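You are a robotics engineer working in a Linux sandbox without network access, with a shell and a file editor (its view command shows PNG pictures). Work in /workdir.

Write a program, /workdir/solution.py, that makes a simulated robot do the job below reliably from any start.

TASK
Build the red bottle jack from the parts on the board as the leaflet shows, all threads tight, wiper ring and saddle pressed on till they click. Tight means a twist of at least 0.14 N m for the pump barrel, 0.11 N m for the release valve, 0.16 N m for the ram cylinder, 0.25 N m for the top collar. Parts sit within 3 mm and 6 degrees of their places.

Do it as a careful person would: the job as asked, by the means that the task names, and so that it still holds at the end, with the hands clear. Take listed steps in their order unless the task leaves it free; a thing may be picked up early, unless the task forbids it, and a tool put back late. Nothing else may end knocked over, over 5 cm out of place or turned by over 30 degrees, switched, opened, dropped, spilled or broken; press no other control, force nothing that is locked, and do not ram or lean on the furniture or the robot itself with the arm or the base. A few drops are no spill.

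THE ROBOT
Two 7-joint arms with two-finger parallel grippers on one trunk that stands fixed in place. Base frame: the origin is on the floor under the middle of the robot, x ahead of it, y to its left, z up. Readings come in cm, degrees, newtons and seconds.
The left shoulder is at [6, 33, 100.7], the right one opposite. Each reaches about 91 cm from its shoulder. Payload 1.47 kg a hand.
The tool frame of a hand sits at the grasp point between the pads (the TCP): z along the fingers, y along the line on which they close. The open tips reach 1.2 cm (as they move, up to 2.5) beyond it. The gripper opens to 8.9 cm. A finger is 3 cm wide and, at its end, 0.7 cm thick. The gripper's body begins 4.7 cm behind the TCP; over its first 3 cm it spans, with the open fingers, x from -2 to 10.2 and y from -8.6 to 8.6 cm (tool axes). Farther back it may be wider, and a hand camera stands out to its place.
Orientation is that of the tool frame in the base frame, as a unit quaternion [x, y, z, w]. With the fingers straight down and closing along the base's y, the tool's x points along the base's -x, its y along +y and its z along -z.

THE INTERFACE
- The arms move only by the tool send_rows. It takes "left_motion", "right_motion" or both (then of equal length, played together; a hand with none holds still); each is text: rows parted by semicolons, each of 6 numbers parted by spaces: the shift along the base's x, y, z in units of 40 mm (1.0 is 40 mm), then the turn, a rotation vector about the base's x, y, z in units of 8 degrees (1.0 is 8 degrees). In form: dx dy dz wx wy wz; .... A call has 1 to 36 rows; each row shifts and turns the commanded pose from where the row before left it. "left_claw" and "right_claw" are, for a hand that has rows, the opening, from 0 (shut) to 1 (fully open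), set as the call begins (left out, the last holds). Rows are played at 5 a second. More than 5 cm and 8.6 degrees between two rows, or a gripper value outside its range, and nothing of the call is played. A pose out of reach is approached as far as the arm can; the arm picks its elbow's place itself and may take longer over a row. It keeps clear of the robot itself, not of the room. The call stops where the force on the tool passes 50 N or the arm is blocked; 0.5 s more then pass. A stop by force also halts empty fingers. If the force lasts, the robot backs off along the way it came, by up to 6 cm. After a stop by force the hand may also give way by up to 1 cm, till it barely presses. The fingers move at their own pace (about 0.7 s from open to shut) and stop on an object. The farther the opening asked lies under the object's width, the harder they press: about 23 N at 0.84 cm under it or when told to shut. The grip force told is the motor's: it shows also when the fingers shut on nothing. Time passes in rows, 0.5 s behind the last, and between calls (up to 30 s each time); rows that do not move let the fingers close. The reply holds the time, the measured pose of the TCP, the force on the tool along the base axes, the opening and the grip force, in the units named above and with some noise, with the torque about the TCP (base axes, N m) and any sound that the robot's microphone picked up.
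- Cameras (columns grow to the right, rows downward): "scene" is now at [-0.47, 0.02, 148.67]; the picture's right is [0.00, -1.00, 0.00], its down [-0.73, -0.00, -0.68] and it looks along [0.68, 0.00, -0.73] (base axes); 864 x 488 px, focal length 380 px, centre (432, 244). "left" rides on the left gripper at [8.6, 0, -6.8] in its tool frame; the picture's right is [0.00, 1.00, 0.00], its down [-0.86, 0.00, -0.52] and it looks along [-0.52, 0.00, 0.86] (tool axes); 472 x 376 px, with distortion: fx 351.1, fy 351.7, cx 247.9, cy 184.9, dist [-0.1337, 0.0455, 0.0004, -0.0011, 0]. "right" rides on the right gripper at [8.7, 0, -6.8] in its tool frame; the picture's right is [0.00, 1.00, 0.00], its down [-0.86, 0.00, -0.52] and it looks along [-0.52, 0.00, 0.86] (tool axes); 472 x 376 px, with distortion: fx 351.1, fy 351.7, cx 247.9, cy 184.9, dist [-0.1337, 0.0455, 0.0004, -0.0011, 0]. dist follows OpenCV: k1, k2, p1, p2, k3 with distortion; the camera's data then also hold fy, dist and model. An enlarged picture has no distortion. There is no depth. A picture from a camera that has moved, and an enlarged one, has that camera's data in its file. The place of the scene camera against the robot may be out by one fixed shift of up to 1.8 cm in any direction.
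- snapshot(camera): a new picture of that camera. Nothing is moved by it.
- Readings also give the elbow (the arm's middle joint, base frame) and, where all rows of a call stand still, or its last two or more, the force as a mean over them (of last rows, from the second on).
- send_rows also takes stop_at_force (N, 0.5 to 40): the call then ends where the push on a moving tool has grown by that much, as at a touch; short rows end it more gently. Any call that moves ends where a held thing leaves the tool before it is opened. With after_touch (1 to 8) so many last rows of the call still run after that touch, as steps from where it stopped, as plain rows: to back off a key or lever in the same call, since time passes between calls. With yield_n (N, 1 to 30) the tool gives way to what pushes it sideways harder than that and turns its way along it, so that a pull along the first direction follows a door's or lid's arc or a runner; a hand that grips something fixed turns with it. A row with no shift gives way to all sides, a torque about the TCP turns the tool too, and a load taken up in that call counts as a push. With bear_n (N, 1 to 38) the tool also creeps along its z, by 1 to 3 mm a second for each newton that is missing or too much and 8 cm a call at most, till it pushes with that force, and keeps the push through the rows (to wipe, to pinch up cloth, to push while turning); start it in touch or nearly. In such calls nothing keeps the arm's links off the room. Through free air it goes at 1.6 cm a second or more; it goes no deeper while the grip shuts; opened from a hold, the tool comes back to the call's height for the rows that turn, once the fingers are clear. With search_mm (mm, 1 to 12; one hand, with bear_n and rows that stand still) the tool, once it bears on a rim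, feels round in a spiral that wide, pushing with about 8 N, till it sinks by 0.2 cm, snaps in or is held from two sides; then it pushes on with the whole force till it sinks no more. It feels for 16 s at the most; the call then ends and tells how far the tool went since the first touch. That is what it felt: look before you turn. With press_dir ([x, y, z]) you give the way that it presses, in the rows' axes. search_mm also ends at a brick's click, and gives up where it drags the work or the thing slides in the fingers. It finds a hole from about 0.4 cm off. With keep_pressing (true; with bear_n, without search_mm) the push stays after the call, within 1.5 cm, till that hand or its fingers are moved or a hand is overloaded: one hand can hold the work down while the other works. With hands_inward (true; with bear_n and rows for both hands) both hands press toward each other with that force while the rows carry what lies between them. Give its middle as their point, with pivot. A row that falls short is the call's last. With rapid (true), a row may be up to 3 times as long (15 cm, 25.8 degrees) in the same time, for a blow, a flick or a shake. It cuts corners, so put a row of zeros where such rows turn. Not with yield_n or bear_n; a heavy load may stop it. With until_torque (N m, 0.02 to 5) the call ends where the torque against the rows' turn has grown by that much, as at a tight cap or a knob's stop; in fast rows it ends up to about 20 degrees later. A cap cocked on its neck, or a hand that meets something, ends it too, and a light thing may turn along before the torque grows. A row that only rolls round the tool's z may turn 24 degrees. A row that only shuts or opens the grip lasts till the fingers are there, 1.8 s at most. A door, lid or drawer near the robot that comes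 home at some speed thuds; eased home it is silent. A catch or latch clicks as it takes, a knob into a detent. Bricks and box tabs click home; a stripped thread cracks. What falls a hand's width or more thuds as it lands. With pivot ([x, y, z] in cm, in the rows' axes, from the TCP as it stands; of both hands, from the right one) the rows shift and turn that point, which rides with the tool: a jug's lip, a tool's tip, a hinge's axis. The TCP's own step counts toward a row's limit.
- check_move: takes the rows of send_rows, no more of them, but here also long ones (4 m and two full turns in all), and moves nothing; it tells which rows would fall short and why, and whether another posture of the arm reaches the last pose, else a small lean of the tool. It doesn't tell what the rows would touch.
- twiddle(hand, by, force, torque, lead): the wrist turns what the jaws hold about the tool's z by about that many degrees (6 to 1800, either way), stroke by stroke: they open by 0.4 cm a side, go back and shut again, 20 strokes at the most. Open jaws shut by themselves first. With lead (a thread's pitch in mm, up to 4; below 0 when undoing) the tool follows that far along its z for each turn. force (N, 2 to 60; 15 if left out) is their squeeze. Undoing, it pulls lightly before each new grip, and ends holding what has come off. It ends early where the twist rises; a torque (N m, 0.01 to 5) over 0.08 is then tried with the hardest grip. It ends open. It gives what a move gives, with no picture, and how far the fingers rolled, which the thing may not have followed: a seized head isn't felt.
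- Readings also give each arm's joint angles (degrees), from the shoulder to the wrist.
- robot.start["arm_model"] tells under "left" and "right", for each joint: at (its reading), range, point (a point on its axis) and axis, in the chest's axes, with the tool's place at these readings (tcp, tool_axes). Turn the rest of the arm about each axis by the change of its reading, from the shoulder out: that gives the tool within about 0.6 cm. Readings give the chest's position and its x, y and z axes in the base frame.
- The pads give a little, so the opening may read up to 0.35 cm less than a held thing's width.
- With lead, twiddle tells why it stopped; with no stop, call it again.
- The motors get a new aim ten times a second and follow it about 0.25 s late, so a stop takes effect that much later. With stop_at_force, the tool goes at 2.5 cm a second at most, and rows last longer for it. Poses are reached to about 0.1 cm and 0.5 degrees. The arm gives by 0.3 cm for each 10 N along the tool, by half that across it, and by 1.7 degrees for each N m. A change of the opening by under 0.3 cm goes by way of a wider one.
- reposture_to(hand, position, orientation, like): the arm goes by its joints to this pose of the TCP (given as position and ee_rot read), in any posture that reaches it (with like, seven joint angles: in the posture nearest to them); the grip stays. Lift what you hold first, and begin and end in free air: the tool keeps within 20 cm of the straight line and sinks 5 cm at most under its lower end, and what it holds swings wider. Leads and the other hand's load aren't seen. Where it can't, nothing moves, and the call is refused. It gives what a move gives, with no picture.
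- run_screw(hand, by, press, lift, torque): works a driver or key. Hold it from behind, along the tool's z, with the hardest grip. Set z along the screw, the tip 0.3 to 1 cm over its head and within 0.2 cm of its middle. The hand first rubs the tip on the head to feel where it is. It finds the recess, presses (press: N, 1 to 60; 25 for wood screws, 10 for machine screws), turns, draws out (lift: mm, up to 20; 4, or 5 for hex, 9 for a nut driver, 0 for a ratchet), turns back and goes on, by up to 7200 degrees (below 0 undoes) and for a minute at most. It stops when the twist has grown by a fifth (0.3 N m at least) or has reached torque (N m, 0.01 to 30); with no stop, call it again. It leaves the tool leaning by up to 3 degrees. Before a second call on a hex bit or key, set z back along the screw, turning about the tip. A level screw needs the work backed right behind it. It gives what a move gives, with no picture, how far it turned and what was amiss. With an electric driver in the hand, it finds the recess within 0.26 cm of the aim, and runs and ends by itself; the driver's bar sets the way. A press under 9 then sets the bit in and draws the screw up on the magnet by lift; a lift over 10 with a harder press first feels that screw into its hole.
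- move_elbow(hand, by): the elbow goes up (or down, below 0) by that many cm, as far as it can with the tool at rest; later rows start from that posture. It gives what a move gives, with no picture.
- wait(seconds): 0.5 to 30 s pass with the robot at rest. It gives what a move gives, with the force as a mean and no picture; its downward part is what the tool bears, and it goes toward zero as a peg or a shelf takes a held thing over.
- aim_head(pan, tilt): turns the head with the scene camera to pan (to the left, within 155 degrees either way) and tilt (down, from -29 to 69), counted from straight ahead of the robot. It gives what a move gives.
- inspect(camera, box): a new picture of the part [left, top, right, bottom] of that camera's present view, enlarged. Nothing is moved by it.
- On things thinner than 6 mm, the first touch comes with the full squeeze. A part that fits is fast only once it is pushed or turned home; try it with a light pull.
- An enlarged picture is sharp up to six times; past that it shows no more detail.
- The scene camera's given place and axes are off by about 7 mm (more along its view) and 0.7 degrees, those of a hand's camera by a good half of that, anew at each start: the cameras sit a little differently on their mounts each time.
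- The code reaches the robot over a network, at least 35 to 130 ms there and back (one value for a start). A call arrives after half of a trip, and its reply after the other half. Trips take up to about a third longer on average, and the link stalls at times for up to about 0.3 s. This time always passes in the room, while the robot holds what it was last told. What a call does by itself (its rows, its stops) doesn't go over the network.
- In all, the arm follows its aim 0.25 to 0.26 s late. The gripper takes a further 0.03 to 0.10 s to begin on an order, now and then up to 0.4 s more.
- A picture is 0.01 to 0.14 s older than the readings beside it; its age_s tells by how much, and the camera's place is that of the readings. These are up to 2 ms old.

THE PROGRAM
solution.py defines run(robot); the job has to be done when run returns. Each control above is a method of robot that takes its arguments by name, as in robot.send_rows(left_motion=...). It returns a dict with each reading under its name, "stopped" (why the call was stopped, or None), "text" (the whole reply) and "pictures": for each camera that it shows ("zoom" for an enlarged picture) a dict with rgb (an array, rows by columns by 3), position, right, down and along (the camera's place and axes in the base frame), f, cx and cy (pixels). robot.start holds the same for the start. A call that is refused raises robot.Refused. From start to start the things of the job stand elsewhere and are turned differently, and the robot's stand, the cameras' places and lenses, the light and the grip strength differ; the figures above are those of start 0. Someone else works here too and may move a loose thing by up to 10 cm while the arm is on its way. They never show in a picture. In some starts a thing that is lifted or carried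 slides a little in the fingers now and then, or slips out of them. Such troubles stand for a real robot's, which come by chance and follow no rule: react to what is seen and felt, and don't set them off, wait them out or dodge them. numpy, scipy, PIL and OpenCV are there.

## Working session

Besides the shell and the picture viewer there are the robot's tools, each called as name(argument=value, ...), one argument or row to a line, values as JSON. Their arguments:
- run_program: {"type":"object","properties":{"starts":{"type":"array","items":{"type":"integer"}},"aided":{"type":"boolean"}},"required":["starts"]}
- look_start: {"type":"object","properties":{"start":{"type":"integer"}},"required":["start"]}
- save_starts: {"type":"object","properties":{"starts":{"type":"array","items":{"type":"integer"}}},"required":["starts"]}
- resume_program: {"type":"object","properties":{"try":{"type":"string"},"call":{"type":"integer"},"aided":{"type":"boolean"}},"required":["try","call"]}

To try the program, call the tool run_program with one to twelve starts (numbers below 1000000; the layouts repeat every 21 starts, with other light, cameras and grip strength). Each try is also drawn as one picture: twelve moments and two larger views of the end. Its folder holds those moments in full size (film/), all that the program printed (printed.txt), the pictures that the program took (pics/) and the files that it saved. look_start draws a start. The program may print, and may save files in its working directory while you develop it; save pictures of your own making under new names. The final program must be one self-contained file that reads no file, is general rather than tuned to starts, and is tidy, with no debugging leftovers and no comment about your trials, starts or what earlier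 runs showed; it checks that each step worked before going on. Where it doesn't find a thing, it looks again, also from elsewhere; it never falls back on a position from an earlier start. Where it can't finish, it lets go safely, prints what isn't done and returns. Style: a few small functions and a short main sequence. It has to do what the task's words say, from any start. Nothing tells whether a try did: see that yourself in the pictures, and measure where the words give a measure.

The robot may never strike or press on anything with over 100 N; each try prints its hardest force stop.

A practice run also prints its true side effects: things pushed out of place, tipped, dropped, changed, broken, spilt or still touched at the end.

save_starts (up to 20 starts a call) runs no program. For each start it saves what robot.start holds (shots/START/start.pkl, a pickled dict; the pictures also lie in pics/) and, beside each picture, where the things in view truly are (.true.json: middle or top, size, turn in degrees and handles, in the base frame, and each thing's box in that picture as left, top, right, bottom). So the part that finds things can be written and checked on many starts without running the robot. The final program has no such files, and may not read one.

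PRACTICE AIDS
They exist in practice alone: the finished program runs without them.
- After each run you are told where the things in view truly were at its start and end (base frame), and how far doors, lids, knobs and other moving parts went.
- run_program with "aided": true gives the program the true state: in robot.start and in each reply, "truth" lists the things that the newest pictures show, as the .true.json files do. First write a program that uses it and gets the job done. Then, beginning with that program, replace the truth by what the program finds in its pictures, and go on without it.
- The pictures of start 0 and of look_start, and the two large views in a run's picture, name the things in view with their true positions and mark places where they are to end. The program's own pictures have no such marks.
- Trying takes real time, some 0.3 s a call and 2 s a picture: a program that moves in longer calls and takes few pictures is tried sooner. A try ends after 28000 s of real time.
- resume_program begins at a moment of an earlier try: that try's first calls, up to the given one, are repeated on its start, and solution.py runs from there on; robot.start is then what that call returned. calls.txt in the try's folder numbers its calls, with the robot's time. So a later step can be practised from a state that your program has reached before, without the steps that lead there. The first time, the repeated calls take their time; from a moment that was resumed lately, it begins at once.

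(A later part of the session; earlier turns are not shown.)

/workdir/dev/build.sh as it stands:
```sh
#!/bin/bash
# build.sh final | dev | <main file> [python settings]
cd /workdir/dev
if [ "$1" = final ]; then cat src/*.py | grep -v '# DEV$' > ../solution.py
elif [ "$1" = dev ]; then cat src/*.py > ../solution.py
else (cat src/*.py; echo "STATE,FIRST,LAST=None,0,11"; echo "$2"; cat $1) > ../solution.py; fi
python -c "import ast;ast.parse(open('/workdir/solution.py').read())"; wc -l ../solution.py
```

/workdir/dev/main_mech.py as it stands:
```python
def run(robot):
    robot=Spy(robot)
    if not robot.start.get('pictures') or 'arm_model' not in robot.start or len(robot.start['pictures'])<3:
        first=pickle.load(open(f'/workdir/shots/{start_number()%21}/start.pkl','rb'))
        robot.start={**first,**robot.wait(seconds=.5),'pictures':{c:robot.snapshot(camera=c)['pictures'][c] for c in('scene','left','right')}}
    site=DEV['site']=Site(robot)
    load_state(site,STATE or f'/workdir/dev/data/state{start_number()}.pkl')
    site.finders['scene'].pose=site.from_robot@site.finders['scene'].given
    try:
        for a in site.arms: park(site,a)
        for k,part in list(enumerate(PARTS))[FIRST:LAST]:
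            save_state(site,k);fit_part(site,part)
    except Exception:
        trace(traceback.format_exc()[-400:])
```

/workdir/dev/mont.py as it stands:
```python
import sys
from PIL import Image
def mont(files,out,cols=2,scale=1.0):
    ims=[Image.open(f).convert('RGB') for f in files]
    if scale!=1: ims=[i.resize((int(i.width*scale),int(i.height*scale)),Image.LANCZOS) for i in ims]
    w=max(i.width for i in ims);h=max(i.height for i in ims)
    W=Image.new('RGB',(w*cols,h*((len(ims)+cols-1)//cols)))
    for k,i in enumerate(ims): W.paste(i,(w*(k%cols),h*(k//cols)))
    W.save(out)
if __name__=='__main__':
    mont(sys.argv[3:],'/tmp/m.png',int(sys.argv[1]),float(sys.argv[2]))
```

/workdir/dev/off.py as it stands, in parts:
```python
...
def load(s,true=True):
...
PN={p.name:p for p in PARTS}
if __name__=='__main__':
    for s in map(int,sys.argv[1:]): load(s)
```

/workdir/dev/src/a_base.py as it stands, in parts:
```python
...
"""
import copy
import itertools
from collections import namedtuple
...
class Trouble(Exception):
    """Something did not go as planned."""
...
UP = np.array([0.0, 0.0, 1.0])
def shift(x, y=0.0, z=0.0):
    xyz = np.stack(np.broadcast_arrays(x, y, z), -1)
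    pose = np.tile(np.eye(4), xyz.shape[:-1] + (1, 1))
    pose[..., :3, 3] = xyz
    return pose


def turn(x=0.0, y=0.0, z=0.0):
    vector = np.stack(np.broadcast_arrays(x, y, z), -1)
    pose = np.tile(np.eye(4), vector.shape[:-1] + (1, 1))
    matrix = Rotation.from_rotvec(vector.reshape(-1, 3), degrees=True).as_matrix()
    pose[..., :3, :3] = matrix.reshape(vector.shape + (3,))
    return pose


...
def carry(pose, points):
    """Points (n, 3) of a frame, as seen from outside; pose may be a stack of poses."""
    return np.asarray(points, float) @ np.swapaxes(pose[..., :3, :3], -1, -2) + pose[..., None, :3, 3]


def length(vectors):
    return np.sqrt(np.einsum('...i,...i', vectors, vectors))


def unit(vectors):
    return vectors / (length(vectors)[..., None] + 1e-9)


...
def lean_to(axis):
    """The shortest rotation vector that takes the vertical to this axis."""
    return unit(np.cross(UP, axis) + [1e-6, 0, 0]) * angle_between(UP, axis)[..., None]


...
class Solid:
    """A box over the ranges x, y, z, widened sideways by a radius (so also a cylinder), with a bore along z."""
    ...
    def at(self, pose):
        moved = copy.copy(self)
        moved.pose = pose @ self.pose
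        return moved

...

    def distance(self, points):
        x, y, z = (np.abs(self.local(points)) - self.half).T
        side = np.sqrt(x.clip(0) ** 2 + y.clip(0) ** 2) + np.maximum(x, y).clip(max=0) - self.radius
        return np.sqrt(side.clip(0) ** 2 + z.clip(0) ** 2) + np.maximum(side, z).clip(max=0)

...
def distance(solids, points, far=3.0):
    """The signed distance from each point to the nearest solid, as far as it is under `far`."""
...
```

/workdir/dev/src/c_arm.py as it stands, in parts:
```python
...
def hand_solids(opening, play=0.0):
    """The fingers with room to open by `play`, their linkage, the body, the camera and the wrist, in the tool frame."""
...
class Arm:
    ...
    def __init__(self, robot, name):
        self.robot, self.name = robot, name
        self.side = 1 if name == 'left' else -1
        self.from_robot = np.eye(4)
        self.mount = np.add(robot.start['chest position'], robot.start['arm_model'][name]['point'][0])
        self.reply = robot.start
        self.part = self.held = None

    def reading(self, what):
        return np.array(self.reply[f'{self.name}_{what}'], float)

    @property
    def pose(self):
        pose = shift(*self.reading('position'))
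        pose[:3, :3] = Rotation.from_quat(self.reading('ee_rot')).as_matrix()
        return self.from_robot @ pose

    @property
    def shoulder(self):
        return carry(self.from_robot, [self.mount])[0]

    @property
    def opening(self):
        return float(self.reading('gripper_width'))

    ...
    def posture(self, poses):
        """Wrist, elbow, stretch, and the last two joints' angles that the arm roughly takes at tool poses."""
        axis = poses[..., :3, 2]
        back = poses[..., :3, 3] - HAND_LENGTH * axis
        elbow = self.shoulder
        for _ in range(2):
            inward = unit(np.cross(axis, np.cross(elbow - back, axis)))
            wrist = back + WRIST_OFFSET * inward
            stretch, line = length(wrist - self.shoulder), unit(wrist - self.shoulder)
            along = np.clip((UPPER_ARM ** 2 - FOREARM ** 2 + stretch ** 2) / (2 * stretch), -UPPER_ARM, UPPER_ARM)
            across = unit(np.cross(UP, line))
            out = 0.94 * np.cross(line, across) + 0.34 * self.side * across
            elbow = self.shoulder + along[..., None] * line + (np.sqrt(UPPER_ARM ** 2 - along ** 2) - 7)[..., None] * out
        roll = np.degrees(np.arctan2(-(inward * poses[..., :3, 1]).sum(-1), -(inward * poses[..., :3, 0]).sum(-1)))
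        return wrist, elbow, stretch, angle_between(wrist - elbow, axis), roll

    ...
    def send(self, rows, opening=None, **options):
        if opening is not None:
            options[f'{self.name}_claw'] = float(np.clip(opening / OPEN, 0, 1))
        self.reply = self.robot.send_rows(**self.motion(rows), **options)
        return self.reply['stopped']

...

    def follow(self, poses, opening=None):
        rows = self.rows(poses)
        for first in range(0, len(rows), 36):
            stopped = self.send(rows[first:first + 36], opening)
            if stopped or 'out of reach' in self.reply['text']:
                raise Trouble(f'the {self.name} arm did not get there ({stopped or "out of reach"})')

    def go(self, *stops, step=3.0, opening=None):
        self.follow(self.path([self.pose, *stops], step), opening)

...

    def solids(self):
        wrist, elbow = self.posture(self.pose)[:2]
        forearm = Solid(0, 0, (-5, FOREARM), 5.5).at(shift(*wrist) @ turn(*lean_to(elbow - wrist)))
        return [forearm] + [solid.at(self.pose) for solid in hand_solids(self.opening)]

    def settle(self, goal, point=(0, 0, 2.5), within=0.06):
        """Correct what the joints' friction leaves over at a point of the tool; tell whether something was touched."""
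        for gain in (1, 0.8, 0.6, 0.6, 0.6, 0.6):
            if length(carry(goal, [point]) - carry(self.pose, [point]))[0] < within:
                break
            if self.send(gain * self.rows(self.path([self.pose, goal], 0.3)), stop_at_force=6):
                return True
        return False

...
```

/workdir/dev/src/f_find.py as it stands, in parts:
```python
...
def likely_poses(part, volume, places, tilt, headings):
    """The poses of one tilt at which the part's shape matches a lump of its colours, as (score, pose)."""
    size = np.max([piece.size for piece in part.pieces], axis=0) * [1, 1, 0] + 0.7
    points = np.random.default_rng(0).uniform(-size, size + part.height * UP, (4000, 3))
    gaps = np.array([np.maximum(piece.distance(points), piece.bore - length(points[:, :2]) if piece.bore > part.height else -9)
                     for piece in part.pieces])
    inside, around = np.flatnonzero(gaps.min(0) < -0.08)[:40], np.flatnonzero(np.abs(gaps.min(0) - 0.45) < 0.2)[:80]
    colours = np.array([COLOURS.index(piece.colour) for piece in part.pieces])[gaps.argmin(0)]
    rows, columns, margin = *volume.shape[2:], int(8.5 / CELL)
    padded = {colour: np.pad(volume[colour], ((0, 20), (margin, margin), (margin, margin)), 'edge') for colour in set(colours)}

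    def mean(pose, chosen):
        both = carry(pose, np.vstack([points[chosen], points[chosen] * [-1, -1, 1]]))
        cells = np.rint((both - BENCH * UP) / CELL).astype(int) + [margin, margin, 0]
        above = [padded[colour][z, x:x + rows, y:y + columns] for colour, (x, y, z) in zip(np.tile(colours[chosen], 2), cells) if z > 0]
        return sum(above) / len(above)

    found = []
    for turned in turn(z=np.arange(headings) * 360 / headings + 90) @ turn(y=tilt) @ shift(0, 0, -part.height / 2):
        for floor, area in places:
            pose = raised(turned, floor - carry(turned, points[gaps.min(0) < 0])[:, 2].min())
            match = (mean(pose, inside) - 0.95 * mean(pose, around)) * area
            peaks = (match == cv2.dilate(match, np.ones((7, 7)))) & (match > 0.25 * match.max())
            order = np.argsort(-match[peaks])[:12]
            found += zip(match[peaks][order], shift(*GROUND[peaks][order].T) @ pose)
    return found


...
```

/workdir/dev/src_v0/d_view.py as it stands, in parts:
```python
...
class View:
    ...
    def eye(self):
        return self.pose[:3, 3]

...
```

resume_program(
  try="013_start11",
  call=406,
  aided=true,
)

```text
start 11: the program ran to its end; ended at 722 s after 140 calls; force stops 0; side effects: vice jaw is still touched; picture: runs/014_start11/film.png
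truly, at the start (base frame, cm): check valve middle [42.0, 16.0, 86.9], turned 2.0 degrees; pump plunger middle [61.7, -10.9, 90.1], turned -23.0 degrees; tank seal middle [49.0, 19.5, 88.9], turned -90.0 degrees; oil tank middle [59.7, 26.0, 92.2], turned 81.0 degrees; ram middle [58.0, -13.8, 94.5], turned -90.0 degrees; pump barrel middle [41.6, 3.2, 88.3], turned 121.0 degrees; release valve middle [48.5, 11.2, 89.4], turned -90.0 degrees; ram cylinder middle [53.6, -15.0, 93.0], turned 16.0 degrees; top collar middle [60.6, -28.6, 88.6], turned -108.0 degrees; wiper ring middle [47.7, 3.5, 89.0], turned -90.0 degrees; saddle middle [66.4, -14.3, 87.1], turned 169.0 degrees; vice jaw middle [40.7, -43.5, 93.0], slid to 0.0 (shut 0.0, open 8.0); jack board middle [53.5, -1.0, 87.7], turned -90.0 degrees; vice screw bar middle [33.3, -43.5, 90.6], turned to 0.0 degrees (shut 0.0, open 200.0); jack base middle [57.0, -1.0, 89.1], turned -90.0 degrees
truly, at the end (base frame, cm): pump plunger middle [57.0, -6.2, 93.9], turned 20.0 degrees; tank seal middle [57.0, -1.0, 89.7], turned 114.0 degrees; oil tank middle [57.0, -1.1, 94.8], turned -168.0 degrees; ram middle [57.1, -1.0, 96.5], turned -63.0 degrees; pump barrel middle [57.0, -6.2, 92.5], turned 110.0 degrees; release valve middle [57.1, 4.2, 90.3], turned -132.0 degrees; ram cylinder middle [57.0, -1.0, 95.0], turned 118.0 degrees; top collar middle [60.6, -28.6, 88.6], turned -108.0 degrees; wiper ring middle [47.7, 3.5, 89.0], turned -90.0 degrees; saddle middle [66.4, -14.3, 87.1], turned 169.0 degrees; rag drawer middle [58.3, -21.8, 75.3], slid to 0.0 (shut 0.0, open 32.0); shackle middle [76.2, -44.2, 86.8], turned -20.0 degrees; vice jaw middle [40.7, -43.5, 93.0], slid to -0.0 (shut 0.0, open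 8.0); paint brush middle [82.0, -14.5, 86.8], turned 11.0 degrees; jack base middle [57.0, -1.0, 89.1], turned -90.0 degrees; jack board middle [53.5, -1.0, 87.7], turned -90.0 degrees
truly, parts that move: vice jaw slides from 0 (shut) to 80 (open) mm: 0 at the start, 0 to 0 on the way, -0 at the end; vice screw bar turns from 0 (shut) to 200 (open) degrees: 0 at the start, 0 to 0 on the way, 0 at the end; tool drawer slides from 0 (shut) to 320 (open) mm: 0 at the start, 0 to 0 on the way, 0 at the end; rag drawer slides from 0 (shut) to 320 (open) mm: 0 at the start, 0 to 0 on the way, 0 at the end
```

```bash
cd /workdir/runs; cut -c1-420 014_start11/trace.txt
```

```text
STATE 5 call 10 t 561.1
 #1 locate slr 1.21 1.27 tilt 0.0 ERR [0.02 0.03 0.07] 0
tank seal right pitch -50.0 4.67 True t 561.1
 #2 take slr 0.66 [ 0.03 -0.01 0. ] tilt 0.0 ERR [0.05 0.02 0.07] 0
 shut 5.54 [ 0.9 -0.5 0.3]
 shares 0.51 0.52
 #3 held slr 0.51 [-0.05 0. -0.05] 0.0 tilt 0.35 ERR [-0.08 0.1 -0.02] 0
 entered False [-0.02 -0. 12.72] [1. 0.4 0.3]
 entered True [0.04 0.03 3.08] [ 0.5 -1.2 0. ]
 lowered False [0.02 0.03 2.57] [-0.8 1.4 0.4] TRUE [0.1 0. 2.5] 4 114.0
 end TRUE [0. 0. 2.] 0 114.0
 #4 locate slr -0.14 1.34 tilt 0.0 ERR [-0.05 0.01 -0.66] 0
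STATE 6 call 46 t 609.2
 #5 locate slr 1.27 0.05 tilt 0.0 ERR [ 0.04 -0.03 0.05] 0
oil tank left pitch 10.0 2.07 True t 609.2
 #6 take slr 0.76 [-0.04 0.02 0. ] tilt 0.0 ERR [-0. -0.01 0.05] 0
 shut 5.34 [-0.8 0.2 -0.6]
 shares 0.81 0.81
 #7 held slr 0.81 [ 0.01 -0. 0.03] 0.0 tilt 0.2 ERR [-0.04 0.04 -0. ] 0
 entered False [-0.02 0.05 12.59] [-0.2 0.1 -3.4]
 entered False [0.04 0.15 2.81] [-0.5 -1.1 -3.8]
 lowered False [0.02 0.04 2.63] [ 0.2 0.3 -4. ] TRUE [0. 0. 2.6] 0 -168.0
 end TRUE [ 0. -0.1 2.6] 0 -168.0
 #8 locate slr 1.27 2.62 tilt 0.12 ERR [0.04 0.07 0.02] 0
STATE 7 call 93 t 663.4
 #9 locate slr 0.37 -0.09 tilt 0.0 ERR [ 0.04 0.04 -0.09] 0
ram right pitch -10.0 2.13 True t 663.4
 #10 take slr 0.64 [0.05 0.06 0. ] tilt 0.0 ERR [0.05 0.06 0. ] 0
 shut 2.21 [-0.1 -0.9 -0.3]
 shares 0.57 0.57
 #11 held slr 0.57 [-0.03 -0. -0.01] -0.0 tilt 0.07 ERR [-0.04 0.11 -0.04] 0
 entered False [ 0.03 0.05 12.62] [-0.4 0.6 -2.7]
 lowered False [0.05 0.07 2.89] [ 0.8 -1.9 -4.3] TRUE [0. 0. 2.9] 0 -61.0
 end TRUE [0.1 0. 2. ] 0 -63.0
 #12 locate slr 0.53 1.97 tilt 0.0 ERR [-0.05 0.11 -0.03] 0
STATE 8 call 135 t 712.2
 #13 locate slr 1.2 -0.1 tilt 0.0 ERR [ 0.05 0.04 -0.05] 0
top collar right pitch -10.0 3.24 True t 712.2
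y", line 1020, in travel arm.follow(poses, opening) ~~~~~~~~~~^^^^^^^^^^^^^^^^ File "solution.py", line 426, in follow raise Trouble(f'the {self.name} arm did not get there ({stopped or "out of reach"})') <run_path>.Trouble: the right arm did not get there (stopped in row 34 (right hand): the arm was blocked (forearm on something outside); the commanded pose is now the measured one) 
```

```bash
cd /workdir/runs; tail -12 014_start11/log.txt | cut -c1-300; cd ../dev; python mont.py 2 0.85 $(ls ../runs/014_start11/film/* | tail -2) ../runs/014_start11/ov/{004,009,012,003}*.jpg
```

```text
129 t705.4 check_move {'right_motion': '24r'}  ['every row is in reach']
130 t711.0 send_rows {'right_motion': '24r'} [[34.36, -36.11, 118.86], [0.0, 0.5, -0.7], [0.0, -0.01, 0.03], 3.05, [57.6, -69.0, -34.4, 121.3, -21.3, 92.0, 151.2]] []
131 t712.2 send_rows {'right_motion': '1r', 'right_claw': 1.0} [[34.37, -36.11, 118.86], [0.1, 0.2, 0.4], [-0.02, -0.02, 0.01], 8.89, [57.6, -68.9, -34.4, 121.3, -21.3, 92.1, 151.2]] []
132 t712.2 snapshot {'camera': 'scene'}  
133 t712.2 inspect {'camera': 'scene', 'box': [402, 174, 439, 247]}  
134 t712.2 inspect {'camera': 'left', 'box': [224, 154, 272, 273]}  
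135 t712.2 inspect {'camera': 'right', 'box': [222, 153, 271, 273]}  
136 t712.2 inspect {'camera': 'scene', 'box': [491, 200, 537, 243]}  
137 t712.2 inspect {'camera': 'left', 'box': [175, 203, 227, 249]}  
138 t712.2 inspect {'camera': 'right', 'box': [56, 34, 145, 117]}  
139 t712.2 check_move {'right_motion': '34r'}  ['every row is in reach']
140 t722.1 send_rows {'right_motion': '34r', 'right_claw': 0.7303370786516854} [[60.42, -29.8, 94.17], [-0.8, 0.5, -0.2], [0.02, 0.0, -0.01], 6.49, [123.6, -85.5, -69.1, 95.6, -75.0, 103.8, -51.1]] ['the right forearm leant on something, up to 50 N', 'hardest press of base, trunk or arm so far: 50 N
```

View /tmp/m.png

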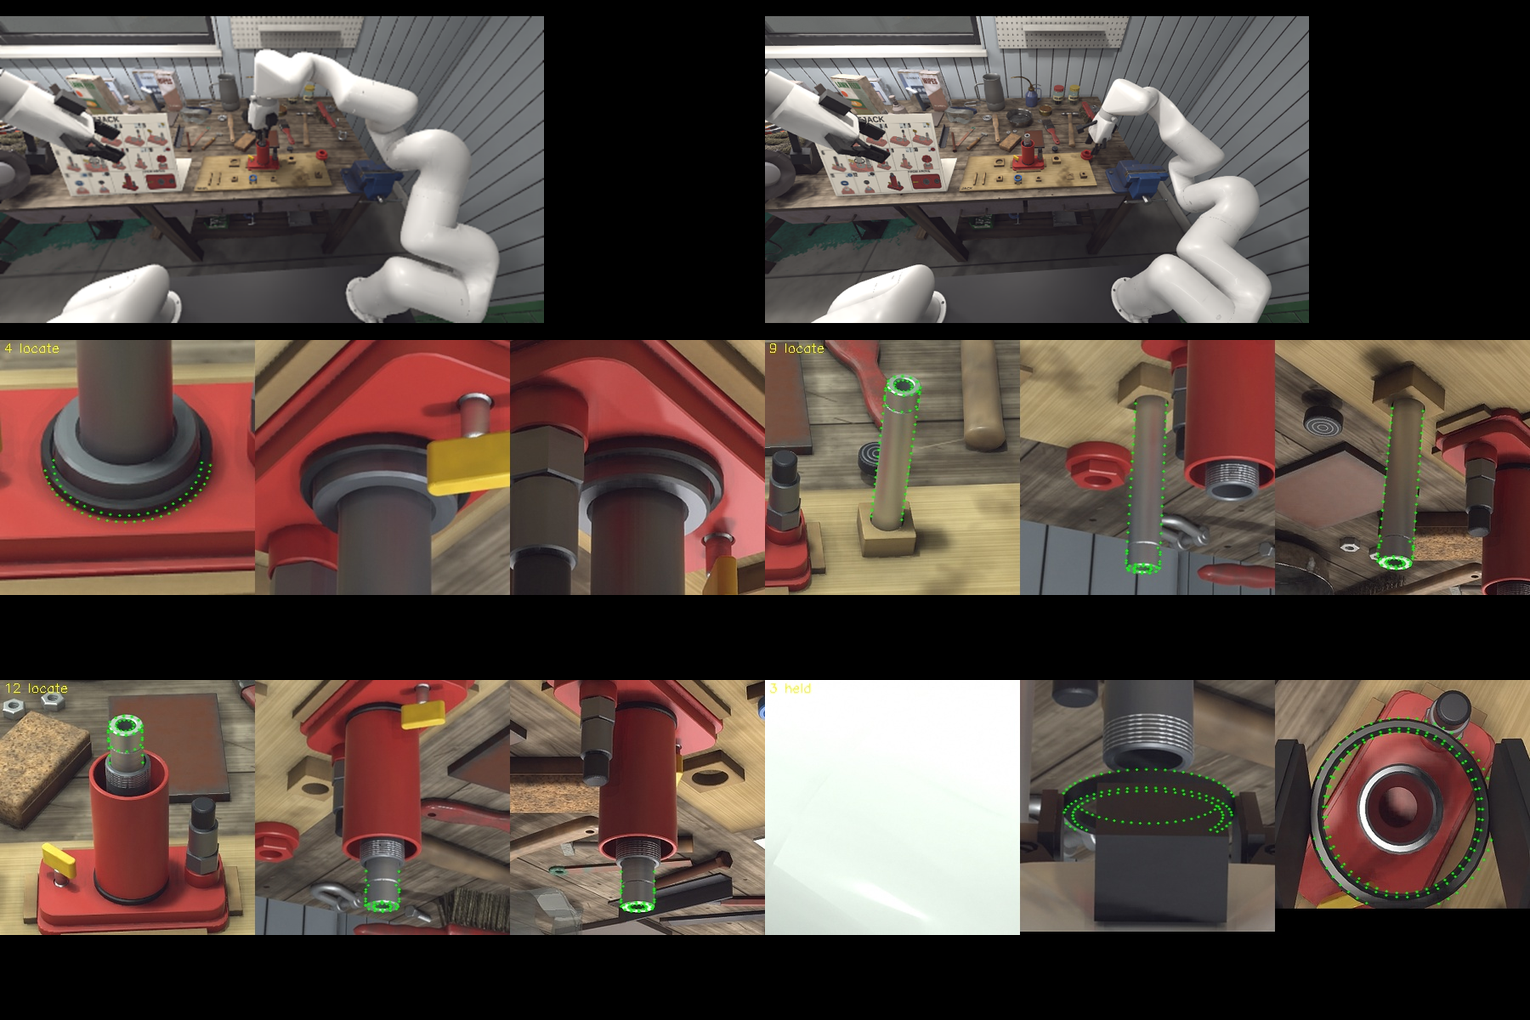

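```bash
cd /workdir/dev; cat > elb.py <<'E'
from off import *
import ast
st=pickle.load(open('/workdir/shots/0/start.pkl','rb'))
def fk(name,q):
    m=st['arm_model'][name];T=np.eye(4);out=[]
    for p,a,q0,qq in zip(m['point'],m['axis'],m['at'],q):
        out.append(carry(T,[p])[0]);T=T@shift(*p)@turn(*np.array(a)*(qq-q0))@shift(*-np.array(p))
    return np.array(out+[carry(T,[m['tcp']])[0]])
def rows(run):
    for l in open(f'/workdir/runs/{run}/log.txt'):
        m=re.match(r"(\d+) t(\S+) (\w+) (\{.*?\}) (\[\[.*?\]\]) ",l)
        if m:
            name='left' if 'left' in m[4] else 'right';v=ast.literal_eval(m[5]);P=fk(name,v[4]);line=unit(P[5]-P[0]);ac=unit(np.cross(UP,line));e=P[3]-P[0]
            yield int(m[1]),name,m[4],v,np.degrees(np.arctan2(e@ac*(1 if name=='left' else -1),e@np.cross(line,ac))),P
if __name__=='__main__':
    if len(sys.argv)<2: print(st['arm_model']['right'])
    for run in sys.argv[1:]:
        last={'left':999,'right':999}
        for k,name,a,v,sw,P in rows(run):
            if abs(sw-last[name])>7: print(k,name[0],a[a.index(':')+1:][:8],np.round(v[0]).astype(int),np.round(v[4]).astype(int),'sw',round(sw));last[name]=sw
E
python elb.py | cut -c1-1200; python elb.py 013_start11 014_start11 | grep " r "
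```

```text
{'at': [70.29, -28.36, -26.93, 96.28, -13.14, 108.93, -138.12], 'range': [[-175.0, 175.0], [-116.0, 118.0], [-175.0, 175.0], [-3.0, 181.0], [-175.0, 175.0], [-95.0, 178.0], [-175.0, 175.0]], 'point': [[6.0, -33.0, 0.0], [6.0, -33.0, 0.0], [1.31, -46.1, 25.78], [4.93, -43.03, 28.01], [28.41, -24.36, 46.27], [28.41, -24.36, 46.27], [34.07, -19.28, 36.57]], 'axis': [[0.0, 0.0, 1.0], [-0.9414, 0.3372, 0.0], [-0.1602, -0.4472, 0.88], [-0.7049, 0.6759, 0.2152], [0.7043, 0.6312, 0.3247], [-0.6674, 0.7447, 0.0001], [0.0002, 0.0003, -1.0]], 'slides': [False, False, False, False, False, False, False], 'tcp': [34.07, -19.28, 21.59], 'tool_axes': [[-1.0, 0.0001, -0.0002], [0.0001, 1.0, 0.0003], [0.0002, 0.0003, -1.0]]}
6 r  '36r'} [ 35 -32 119] [ -6 -42  -7 121  18  91  57] sw 12
56 r  '36r',  [ 39  -5 100] [ 44 -17  -2 133  -4  52 -80] sw 1
80 r  '21r',  [58 -6 96] [ 45  35 -27  72  16  86   3] sw -16
83 r  '23r'} [56 -6 96] [  34   13   -4  105   -5   53 -148] sw -1
91 r  '21r',  [58 -6 95] [ 41  34 -21  73  12  85   5] sw -12
93 r  '23r'} [56 -6 95] [  26   13    4  105   -7   53 -146] sw 1
102 r  '21r',  [58 -6 95] [ 36  33 -14  73   9  85   7] sw -8
105 r  '23r'} [56 -6 95] [  20   13   10  105   -9   53 -145] sw 2
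114 r  '21r',  [58 -6 95] [33 33 -9 73  7 84  9] sw -5
116 r  '23r'} [56 -6 95] [  16   14   15  105  -10   53 -144] sw 4
154 r  '30r'} [ 34 -36 119] [-10 -41 -12 121  21  92 105] sw 19
164 r  '23r',  [ 62 -11  96] [14 36  8 66  1 87 29] sw 5
190 r  '25r'} [ 34 -36 119] [-13 -41 -11 121  22  93 104] sw 17
301 r  '21r',  [ 54 -15 102] [ 14   6   6 100  -1  74  16] sw 1
317 r  '23r'} [57 -1 99] [ 16  28  22  78 -10  77 -82] sw 11
330 r  '27r',  [57 -1 97] [ 39  26  -9  82   4  72 120] sw -4
333 r  '29r'} [57 -1 97] [ 15  28  23  82 -11  73 -82] sw 11
338 r  '27r',  [57 -1 97] [ 38  27  -8  81   4  73 120] sw -4
340 r  '29r'} [57 -1 97] [ 14  28  24  82 -11  72 -81] sw 12
348 r  '27r',  [57 -1 97] [ 38  26  -8  82   4  72 120] sw -4
351 r  '29r'} [57 -1 97] [ 14  28  24  82 -12  72 -81] sw 12
360 r  '27r',  [57 -1 97] [ 38  26  -7  82   3  72 120] sw -4
362 r  '29r'} [57 -1 97] [ 14  28  25  82 -12  73 -81] sw 12
373 r  '27r',  [57 -1 97] [ 38  26  -7  82   3  72 121] sw -3
376 r  '29r'} [57 -1 97] [ 13  28  25  82 -12  72 -81] sw 12
1 r  0.5} [ 34 -36 119] [-20 -41  -7 121  25  94 100] sw 11
25 r  '32r'} [ 57   0 104] [ 72  41 -36  66 -26  90 103] sw -24
41 r  '20r'} [ 34 -36 119] [ 59 -70 -34 121 -22  92 152] sw 91
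98 r  '20r',  [ 57 -14 105] [136 -47 -81  94 -55  89  54] sw 59
130 r  '24r'} [ 34 -36 119] [ 58 -69 -34 121 -21  92 151] sw 90
140 r  '34r',  [ 60 -30  94] [124 -86 -69  96 -75 104 -51] sw 100
```

```bash
cd /workdir/dev; python - <<'E'
s=open('src/c_arm.py').read()
a=s.index('    def follow');b=s.index('    def go(')
s=s[:a]+'''    def raise_elbow(self):
        """The elbow drifts sideways as the arm moves; keep it on top, clear of the bench."""
        across = unit(np.cross(UP, self.posture(self.pose)[0] - self.shoulder))
        if abs((self.elbow - self.shoulder) @ across) > 8:
            with contextlib.suppress(self.robot.Refused):
                self.reply = self.robot.move_elbow(hand=self.name, by=25)

    def follow(self, poses, opening=None):
        rows = self.rows(poses)
        for some in np.array_split(rows, 1 + len(rows) // 15):
            self.raise_elbow()
            stopped = self.send(some, opening)
            if stopped or 'out of reach' in self.reply['text']:
                raise Trouble(f'the {self.name} arm did not get there ({stopped or "out of reach"})')

'''+s[b:]
s=s.replace('''    @property
    def opening''','''    @property
    def elbow(self):
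        return carry(self.from_robot, [self.reading('elbow')])[0]

    @property
    def opening''')
a=s.index('    def solids');b=s.index('    def settle')
s=s[:a]+'''    def solids(self):
        links = [Solid(0, 0, (-5, length(end - self.elbow) + 5), 5.5).at(shift(*self.elbow) @ turn(*lean_to(end - self.elbow)))
                 for end in (self.shoulder, self.posture(self.pose)[0])]
        return links + [solid.at(self.pose) for solid in hand_solids(self.opening)]

'''+s[b:]
s=s.replace("0.94 * np.cross(line, across) + 0.34 * self.side * across","np.cross(line, across)")
open('src/c_arm.py','w').write(s)
s=open('src/a_base.py').read()
s=s.replace("import copy\n","import contextlib\nimport copy\n")
s=s.replace('''    def distance(self, points):
        x, y, z = (np.abs(self.local(points)) - self.half).T
        side = np.sqrt(x.clip(0) ** 2 + y.clip(0) ** 2) + np.maximum(x, y).clip(max=0) - self.radius
''','''    def distance(self, points, hollow=True):
        local = self.local(points)
        x, y, z = (np.abs(local) - self.half).T
        side = np.sqrt(x.clip(0) ** 2 + y.clip(0) ** 2) + np.maximum(x, y).clip(max=0) - self.radius
        if self.bore and hollow:
            side = np.maximum(side, self.bore - length(local[..., :2]))
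''')
open('src/a_base.py','w').write(s)
s=open('src/f_find.py').read()
s=s.replace('''np.array([np.maximum(piece.distance(points), piece.bore - length(points[:, :2]) if piece.bore > part.height else -9)
                     for piece in part.pieces])''','''np.array([piece.distance(points, hollow=piece.bore > part.height) for piece in part.pieces])''')
open('src/f_find.py','w').write(s)
E
head -2 ../runs/014_start11/calls.txt; tail -7 ../runs/014_start11/calls.txt; ./build.sh main_mech.py "STATE=f'/workdir/runs/014_start{start_number()}/state8.pkl';FIRST=8"
```

```text
1 0.2 s check_move
2 8.0 s send_rows
540 712.4 s inspect
541 712.5 s inspect
542 712.7 s inspect
543 712.8 s inspect
544 712.9 s inspect
545 714.6 s check_move
546 722.1 s send_rows
1221 ../solution.py
```

resume_program(
  try="014_start11",
  call=541,
  aided=true,
)

```text
start 11: the program ran to its end; ended at 1020 s after 228 calls; force stops 0; side effects: none; picture: runs/015_start11/film.png
truly, at the start (base frame, cm): check valve middle [42.0, 16.0, 86.9], turned 2.0 degrees; pump plunger middle [61.7, -10.9, 90.1], turned -23.0 degrees; tank seal middle [49.0, 19.5, 88.9], turned -90.0 degrees; oil tank middle [59.7, 26.0, 92.2], turned 81.0 degrees; ram middle [58.0, -13.8, 94.5], turned -90.0 degrees; pump barrel middle [41.6, 3.2, 88.3], turned 121.0 degrees; release valve middle [48.5, 11.2, 89.4], turned -90.0 degrees; ram cylinder middle [53.6, -15.0, 93.0], turned 16.0 degrees; top collar middle [60.6, -28.6, 88.6], turned -108.0 degrees; wiper ring middle [47.7, 3.5, 89.0], turned -90.0 degrees; saddle middle [66.4, -14.3, 87.1], turned 169.0 degrees; vice jaw middle [40.7, -43.5, 93.0], slid to 0.0 (shut 0.0, open 8.0); jack board middle [53.5, -1.0, 87.7], turned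 -90.0 degrees; vice screw bar middle [33.3, -43.5, 90.6], turned to 0.0 degrees (shut 0.0, open 200.0); jack base middle [57.0, -1.0, 89.1], turned -90.0 degrees
truly, at the end (base frame, cm): pump plunger middle [57.0, -6.1, 93.9], turned 20.0 degrees; tank seal middle [57.0, -0.9, 89.7], turned 114.0 degrees; oil tank middle [57.1, -1.0, 94.8], turned -168.0 degrees; ram middle [57.0, -1.0, 96.5], turned -63.0 degrees; pump barrel middle [57.0, -6.2, 92.5], turned 110.0 degrees; release valve middle [57.1, 4.2, 90.3], turned -133.0 degrees; ram cylinder middle [57.1, -1.0, 95.0], turned 118.0 degrees; top collar middle [57.1, -1.0, 100.8], turned -108.0 degrees; wiper ring middle [57.1, -1.0, 102.6], turned -47.0 degrees; saddle middle [57.0, -1.0, 103.6], turned 167.0 degrees; vice jaw middle [40.7, -43.5, 93.0], slid to 0.0 (shut 0.0, open 8.0); vice screw bar middle [33.3, -43.5, 90.6], turned to 0.0 degrees (shut 0.0, open 200.0); jack leaflet middle [53.9, 53.4, 99.3], turned -90.0 degrees
truly, parts that move: vice jaw slides from 0 (shut) to 80 (open) mm: 0 at the start, 0 to 0 on the way, 0 at the end; vice screw bar turns from 0 (shut) to 200 (open) degrees: 0 at the start, 0 to 0 on the way, 0 at the end; tool drawer slides from 0 (shut) to 320 (open) mm: 0 at the start, 0 to 0 on the way, 0 at the end; rag drawer slides from 0 (shut) to 320 (open) mm: 0 at the start, 0 to 0 on the way, 0 at the end
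```

```bash
cd /workdir/runs; cut -c1-330 015_start11/trace.txt; grep move_elbow 015_start11/log.txt | cut -c1-300
```

```text
STATE 8 call 11 t 720.0
 #1 locate slr 1.2 -0.1 tilt 0.0 ERR [ 0.05 0.05 -0.05] 0
top collar right pitch -10.0 3.34 True t 720.0
 #2 take slr 0.61 [ 0. -0.05 0. ] tilt 0.0 ERR [ 0.05 0. -0.05] 0
 shut 5.62 [0.5 1.1 0.5]
 shares 0.65 0.65
 #3 held slr 0.65 [ 0.02 0. -0. ] -0.0 tilt 0.4 ERR [-0.04 0.05 -0.07] 1
 entered False [-0.01 -0.04 15.63] [-0.4 0.4 -2.7]
 entered False [ 0.04 0.02 14.57] [-0.5 0.2 -2.8]
 lowered True [-0.01 0.05 12.79] [ 0. 0.4 -2. ] TRUE [ 0. 0. 12.75] 0 -77.0
 stroke 0 210 False [ 0.03 -0.05 12.67] 5.62 [1.6 1.7 2.6] 0.04 TRUE [ 0. 0. 12.75] 0 73.0
 stroke 1 210 False [ 0.04 -0.04 12.64] 5.53 [-0.4 0.9 7.3] 0.01 
 stroke 2 210 False [ 0.03 0. 12.62] 5.57 [-3.1 -0.9 6.8] 0.05 TRUE [ 0. 0. 12.55] 0 14.0
 stroke 3 210 False [-0. 0.03 12.47] 5.51 [2.7 0.5 5.1] 0.02 
 stroke 4 210 False [ 0.02 -0.01 12.4 ] 5.62 [ 1.3 -1.2 5.2] 0.02 TRUE [ 0. 0. 12.35] 0 -45.0
 stroke 5 210 False [ 0.02 0.04 12.32] 5.49 [0.5 1.1 4.8] 0.02 
 stroke 6 210 True [ 0.04 -0.05 12.26] 5.62 [0.8 0.9 0.6] -0.3 TRUE [ 0. 0. 12.15] 0 -98.0
 more -158.57 [ 0.1 -0.5 1.2] -0.34 -0.34 TRUE [ 0. 0. 12.15] 0 -98.0
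 more -160.64 [ 0. -1. 1.] 0.39 0.39 TRUE [ 0. 0. 12.15] 0 -100.0
 more -163.67 [1. 0.3 0.4] 0.42 0.41 TRUE [ 0. 0. 12.15] 0 -103.0
 more -166.8 [ 1.6 -0.2 -0.5] 0.34 0.33 TRUE [ 0. 0. 12.15] 0 -106.0
 more -169.73 [ 1.2 -2.9 0.4] 0.29 0.28 TRUE [ 0. 0. 12.15] 0 -108.0
 end TRUE [ 0. 0. 12.15] 0 -108.0
 #4 locate slr 1.22 12.19 tilt 0.0 ERR [0.02 0.03 0.04] 0
STATE 9 call 122 t 900.4
 #5 locate slr 1.19 1.22 tilt 0.0 ERR [0.05 0.02 0.07] 0
wiper ring right pitch -0.0 4.04 True t 900.4
 #6 take slr 0.67 [-0.01 0.03 0. ] tilt 0.0 ERR [0.05 0.04 0.07] 0
 shut 3.21 [-0.2 -0.8 0.2]
 shares 0.64 0.61
 #7 held slr 0.64 [-0.04 -0. 0.08] -0.0 tilt 0.26 ERR [ 0.09 -0.01 -0.02] 0
 entered False [ 0. 0.06 15.76] [ 1. -0.4 -0.6]
 SOUND 162 ['heard: snap']
 lowered False [ 0.06 0.01 14.72] [0.8 0.3 1.8] TRUE [ 0. 0. 14.75] 0 -47.0
 press 8 14.7 [ 2.4 -0.2 7.6] []
 press 14 14.69 [-2.5 -1. 13.7] []
 press 20 14.62 [ 0. -2.4 19.4] []
 press 27 14.34 [-2.6 -2.9 26.4] []
 press 35 14.34 [-2.8 -3.2 33.2] []
 SOUND 169 ['heard: pop']
 end TRUE [ 0.1 0. 14.65] 0 -47.0
 #8 locate slr 1.21 14.66 tilt 0.0 ERR [0.03 0.06 0.01] 0
STATE 10 call 180 t 968.7
 #9 locate slr 0.96 -1.33 tilt 0.0 ERR [-0.04 0.02 0.12] 0
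saddle right pitch -0.0 2.77 True t 968.7
 #10 take slr 0.57 [0.01 0.03 0. ] tilt 0.0 ERR [-0.03 0.05 0.12] 0
 shut 2.95 [-0.5 0.6 0.1]
 shares 0.58 0.57
 #11 held slr 0.58 [ 0.01 -0. 0.13] -0.0 tilt 0.26 ERR [-0.02 -0.01 -0.03] 0
 entered False [-0.03 -0.03 15.79] [ 3.2 0.9 -0.4]
 lowered False [ 0.04 0.07 15.05] [0.3 0.3 3.2] TRUE [ 0. 0. 15.05] 1 166.0
 SOUND 214 ['heard: snap']
 press 8 14.95 [ 0.9 -0.2 6.4] ['heard: snap']
 press 14 14.94 [-0.5 0.2 13. ] []
 press 20 14.93 [-3.4 -0.8 18.6] []
 press 27 14.26 [-0.6 -2.8 21.5] []
 SOUND 218 ['heard: snap']
 press 35 14.11 [-4.9 -5.1 35.9] ['heard: snap']
 end TRUE [ 0. 0. 15.05] 0 167.0
 #12 locate slr 0.63 14.99 tilt 0.0 ERR [ 0.01 0.03 -0.06] 0
9 t718.1 move_elbow {'hand': 'right', 'by': 25} [[34.46, -36.08, 118.84], [0.6, 0.4, 0.1], [0.02, 0.04, 0.01], 8.88, [-33.9, -39.6, 0.5, 120.1, 30.7, 98.3, 93.9]] ['right hand out of reach, approached as far as the arm can: row 1']
127 t905.1 move_elbow {'hand': 'right', 'by': 25} [[34.36, -35.88, 118.8], [0.0, 0.4, 0.0], [-0.01, 0.0, -0.02], 8.84, [-10.6, -41.4, -11.9, 121.5, 21.6, 92.1, 105.0]] ['right hand out of reach, approached as far as the arm can: row 1']
```

```bash
cd /workdir/runs; sed -n '160,170p;212,220p' 015_start11/log.txt | sed 's/, \[[^]]*\]\] / /; s/right_//g' | cut -c1-220; cd ../dev; python mont.py 1 1.2 ../runs/015_start11/ov/{007,008,012}*.jpg
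```

```text
160 t938.7 send_rows {'motion': '1r', 'stop_at_force': 6} [[56.92, -1.06, 106.74], [-0.2, 0.3, 0.7], [-0.02, -0.01, 0.0], 3.21 []
161 t941.0 send_rows {'motion': '9r', 'stop_at_force': 3} [[56.96, -0.95, 106.0], [1.0, -0.4, -0.6], [-0.03, -0.04, -0.01], 3.21 []
162 t942.6 send_rows {'motion': '5r', 'stop_at_force': 6} [[57.01, -0.98, 104.96], [0.8, 0.3, 1.8], [0.01, -0.01, 0.01], 3.21 ['heard: snap']
163 t942.6 snapshot {'camera': 'scene'}  
164 t944.8 send_rows {'motion': '8r', 'bear_n': 8, 'press_dir': [0, 0, -1]} [[57.0, -0.99, 104.94], [2.4, -0.2, 7.6], [-0.02, -0.01, 0.02], 3.21 []
165 t947.0 send_rows {'motion': '8r', 'bear_n': 14, 'press_dir': [0, 0, -1]} [[57.01, -0.99, 104.93], [-2.5, -1.0, 13.7], [-0.05, 0.03, 0.02], 3.21 []
166 t949.1 send_rows {'motion': '8r', 'bear_n': 20, 'press_dir': [0, 0, -1]} [[57.01, -1.01, 104.86], [0.0, -2.4, 19.4], [-0.07, -0.02, 0.03], 3.21 []
167 t951.3 send_rows {'motion': '8r', 'bear_n': 27, 'press_dir': [0, 0, -1]} [[57.02, -0.99, 104.58], [-2.6, -2.9, 26.4], [-0.22, 0.15, 0.08], 3.21 []
168 t953.5 send_rows {'motion': '8r', 'bear_n': 35, 'press_dir': [0, 0, -1]} [[57.02, -0.98, 104.58], [-2.8, -3.2, 33.2], [-0.53, 0.27, 0.04], 3.21 []
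169 t955.1 send_rows {'motion': '2r', 'claw': 0.4606741573033708} [[57.06, -0.96, 104.5], [-0.3, 0.3, 0.7], [-0.03, -0.01, -0.02], 4.09 ['heard: pop']
170 t956.1 send_rows {'motion': '2r'} [[57.09, -1.02, 104.45], [2.1, -0.2, 10.2], [-0.01, -0.01, 0.04], 4.16 []
212 t999.4 send_rows {'motion': '4r', 'stop_at_force': 6} [[57.03, -0.94, 106.3], [0.3, 0.3, 3.2], [0.03, 0.02, -0.03], 2.95 []
213 t999.4 snapshot {'camera': 'scene'}  
214 t1001.6 send_rows {'motion': '8r', 'bear_n': 8, 'press_dir': [0, 0, -1]} [[57.03, -0.97, 106.2], [0.9, -0.2, 6.4], [-0.15, -0.01, 0.02], 2.95 ['heard: snap']
215 t1003.8 send_rows {'motion': '8r', 'bear_n': 14, 'press_dir': [0, 0, -1]} [[57.05, -0.97, 106.19], [-0.5, 0.2, 13.0], [-0.1, 0.06, -0.06], 2.95 []
216 t1005.9 send_rows {'motion': '8r', 'bear_n': 20, 'press_dir': [0, 0, -1]} [[57.05, -0.95, 106.18], [-3.4, -0.8, 18.6], [-0.11, 0.05, -0.05], 2.95 []
217 t1008.1 send_rows {'motion': '8r', 'bear_n': 27, 'press_dir': [0, 0, -1]} [[57.09, -0.95, 105.51], [-0.6, -2.8, 21.5], [-0.09, 0.06, -0.02], 2.92 []
218 t1010.2 send_rows {'motion': '8r', 'bear_n': 35, 'press_dir': [0, 0, -1]} [[57.11, -0.99, 105.36], [-4.9, -5.1, 35.9], [-0.34, 0.14, -0.04], 2.92 ['heard: snap']
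219 t1012.2 send_rows {'motion': '2r', 'claw': 0.4382022471910112} [[57.11, -0.99, 105.37], [-0.1, 0.2, -0.1], [-0.02, -0.03, -0.01], 3.93 []
220 t1013.2 send_rows {'motion': '2r'} [[57.05, -1.04, 104.67], [-0.4, 0.2, -0.8], [-0.01, -0.01, 0.02], 3.93 []
```

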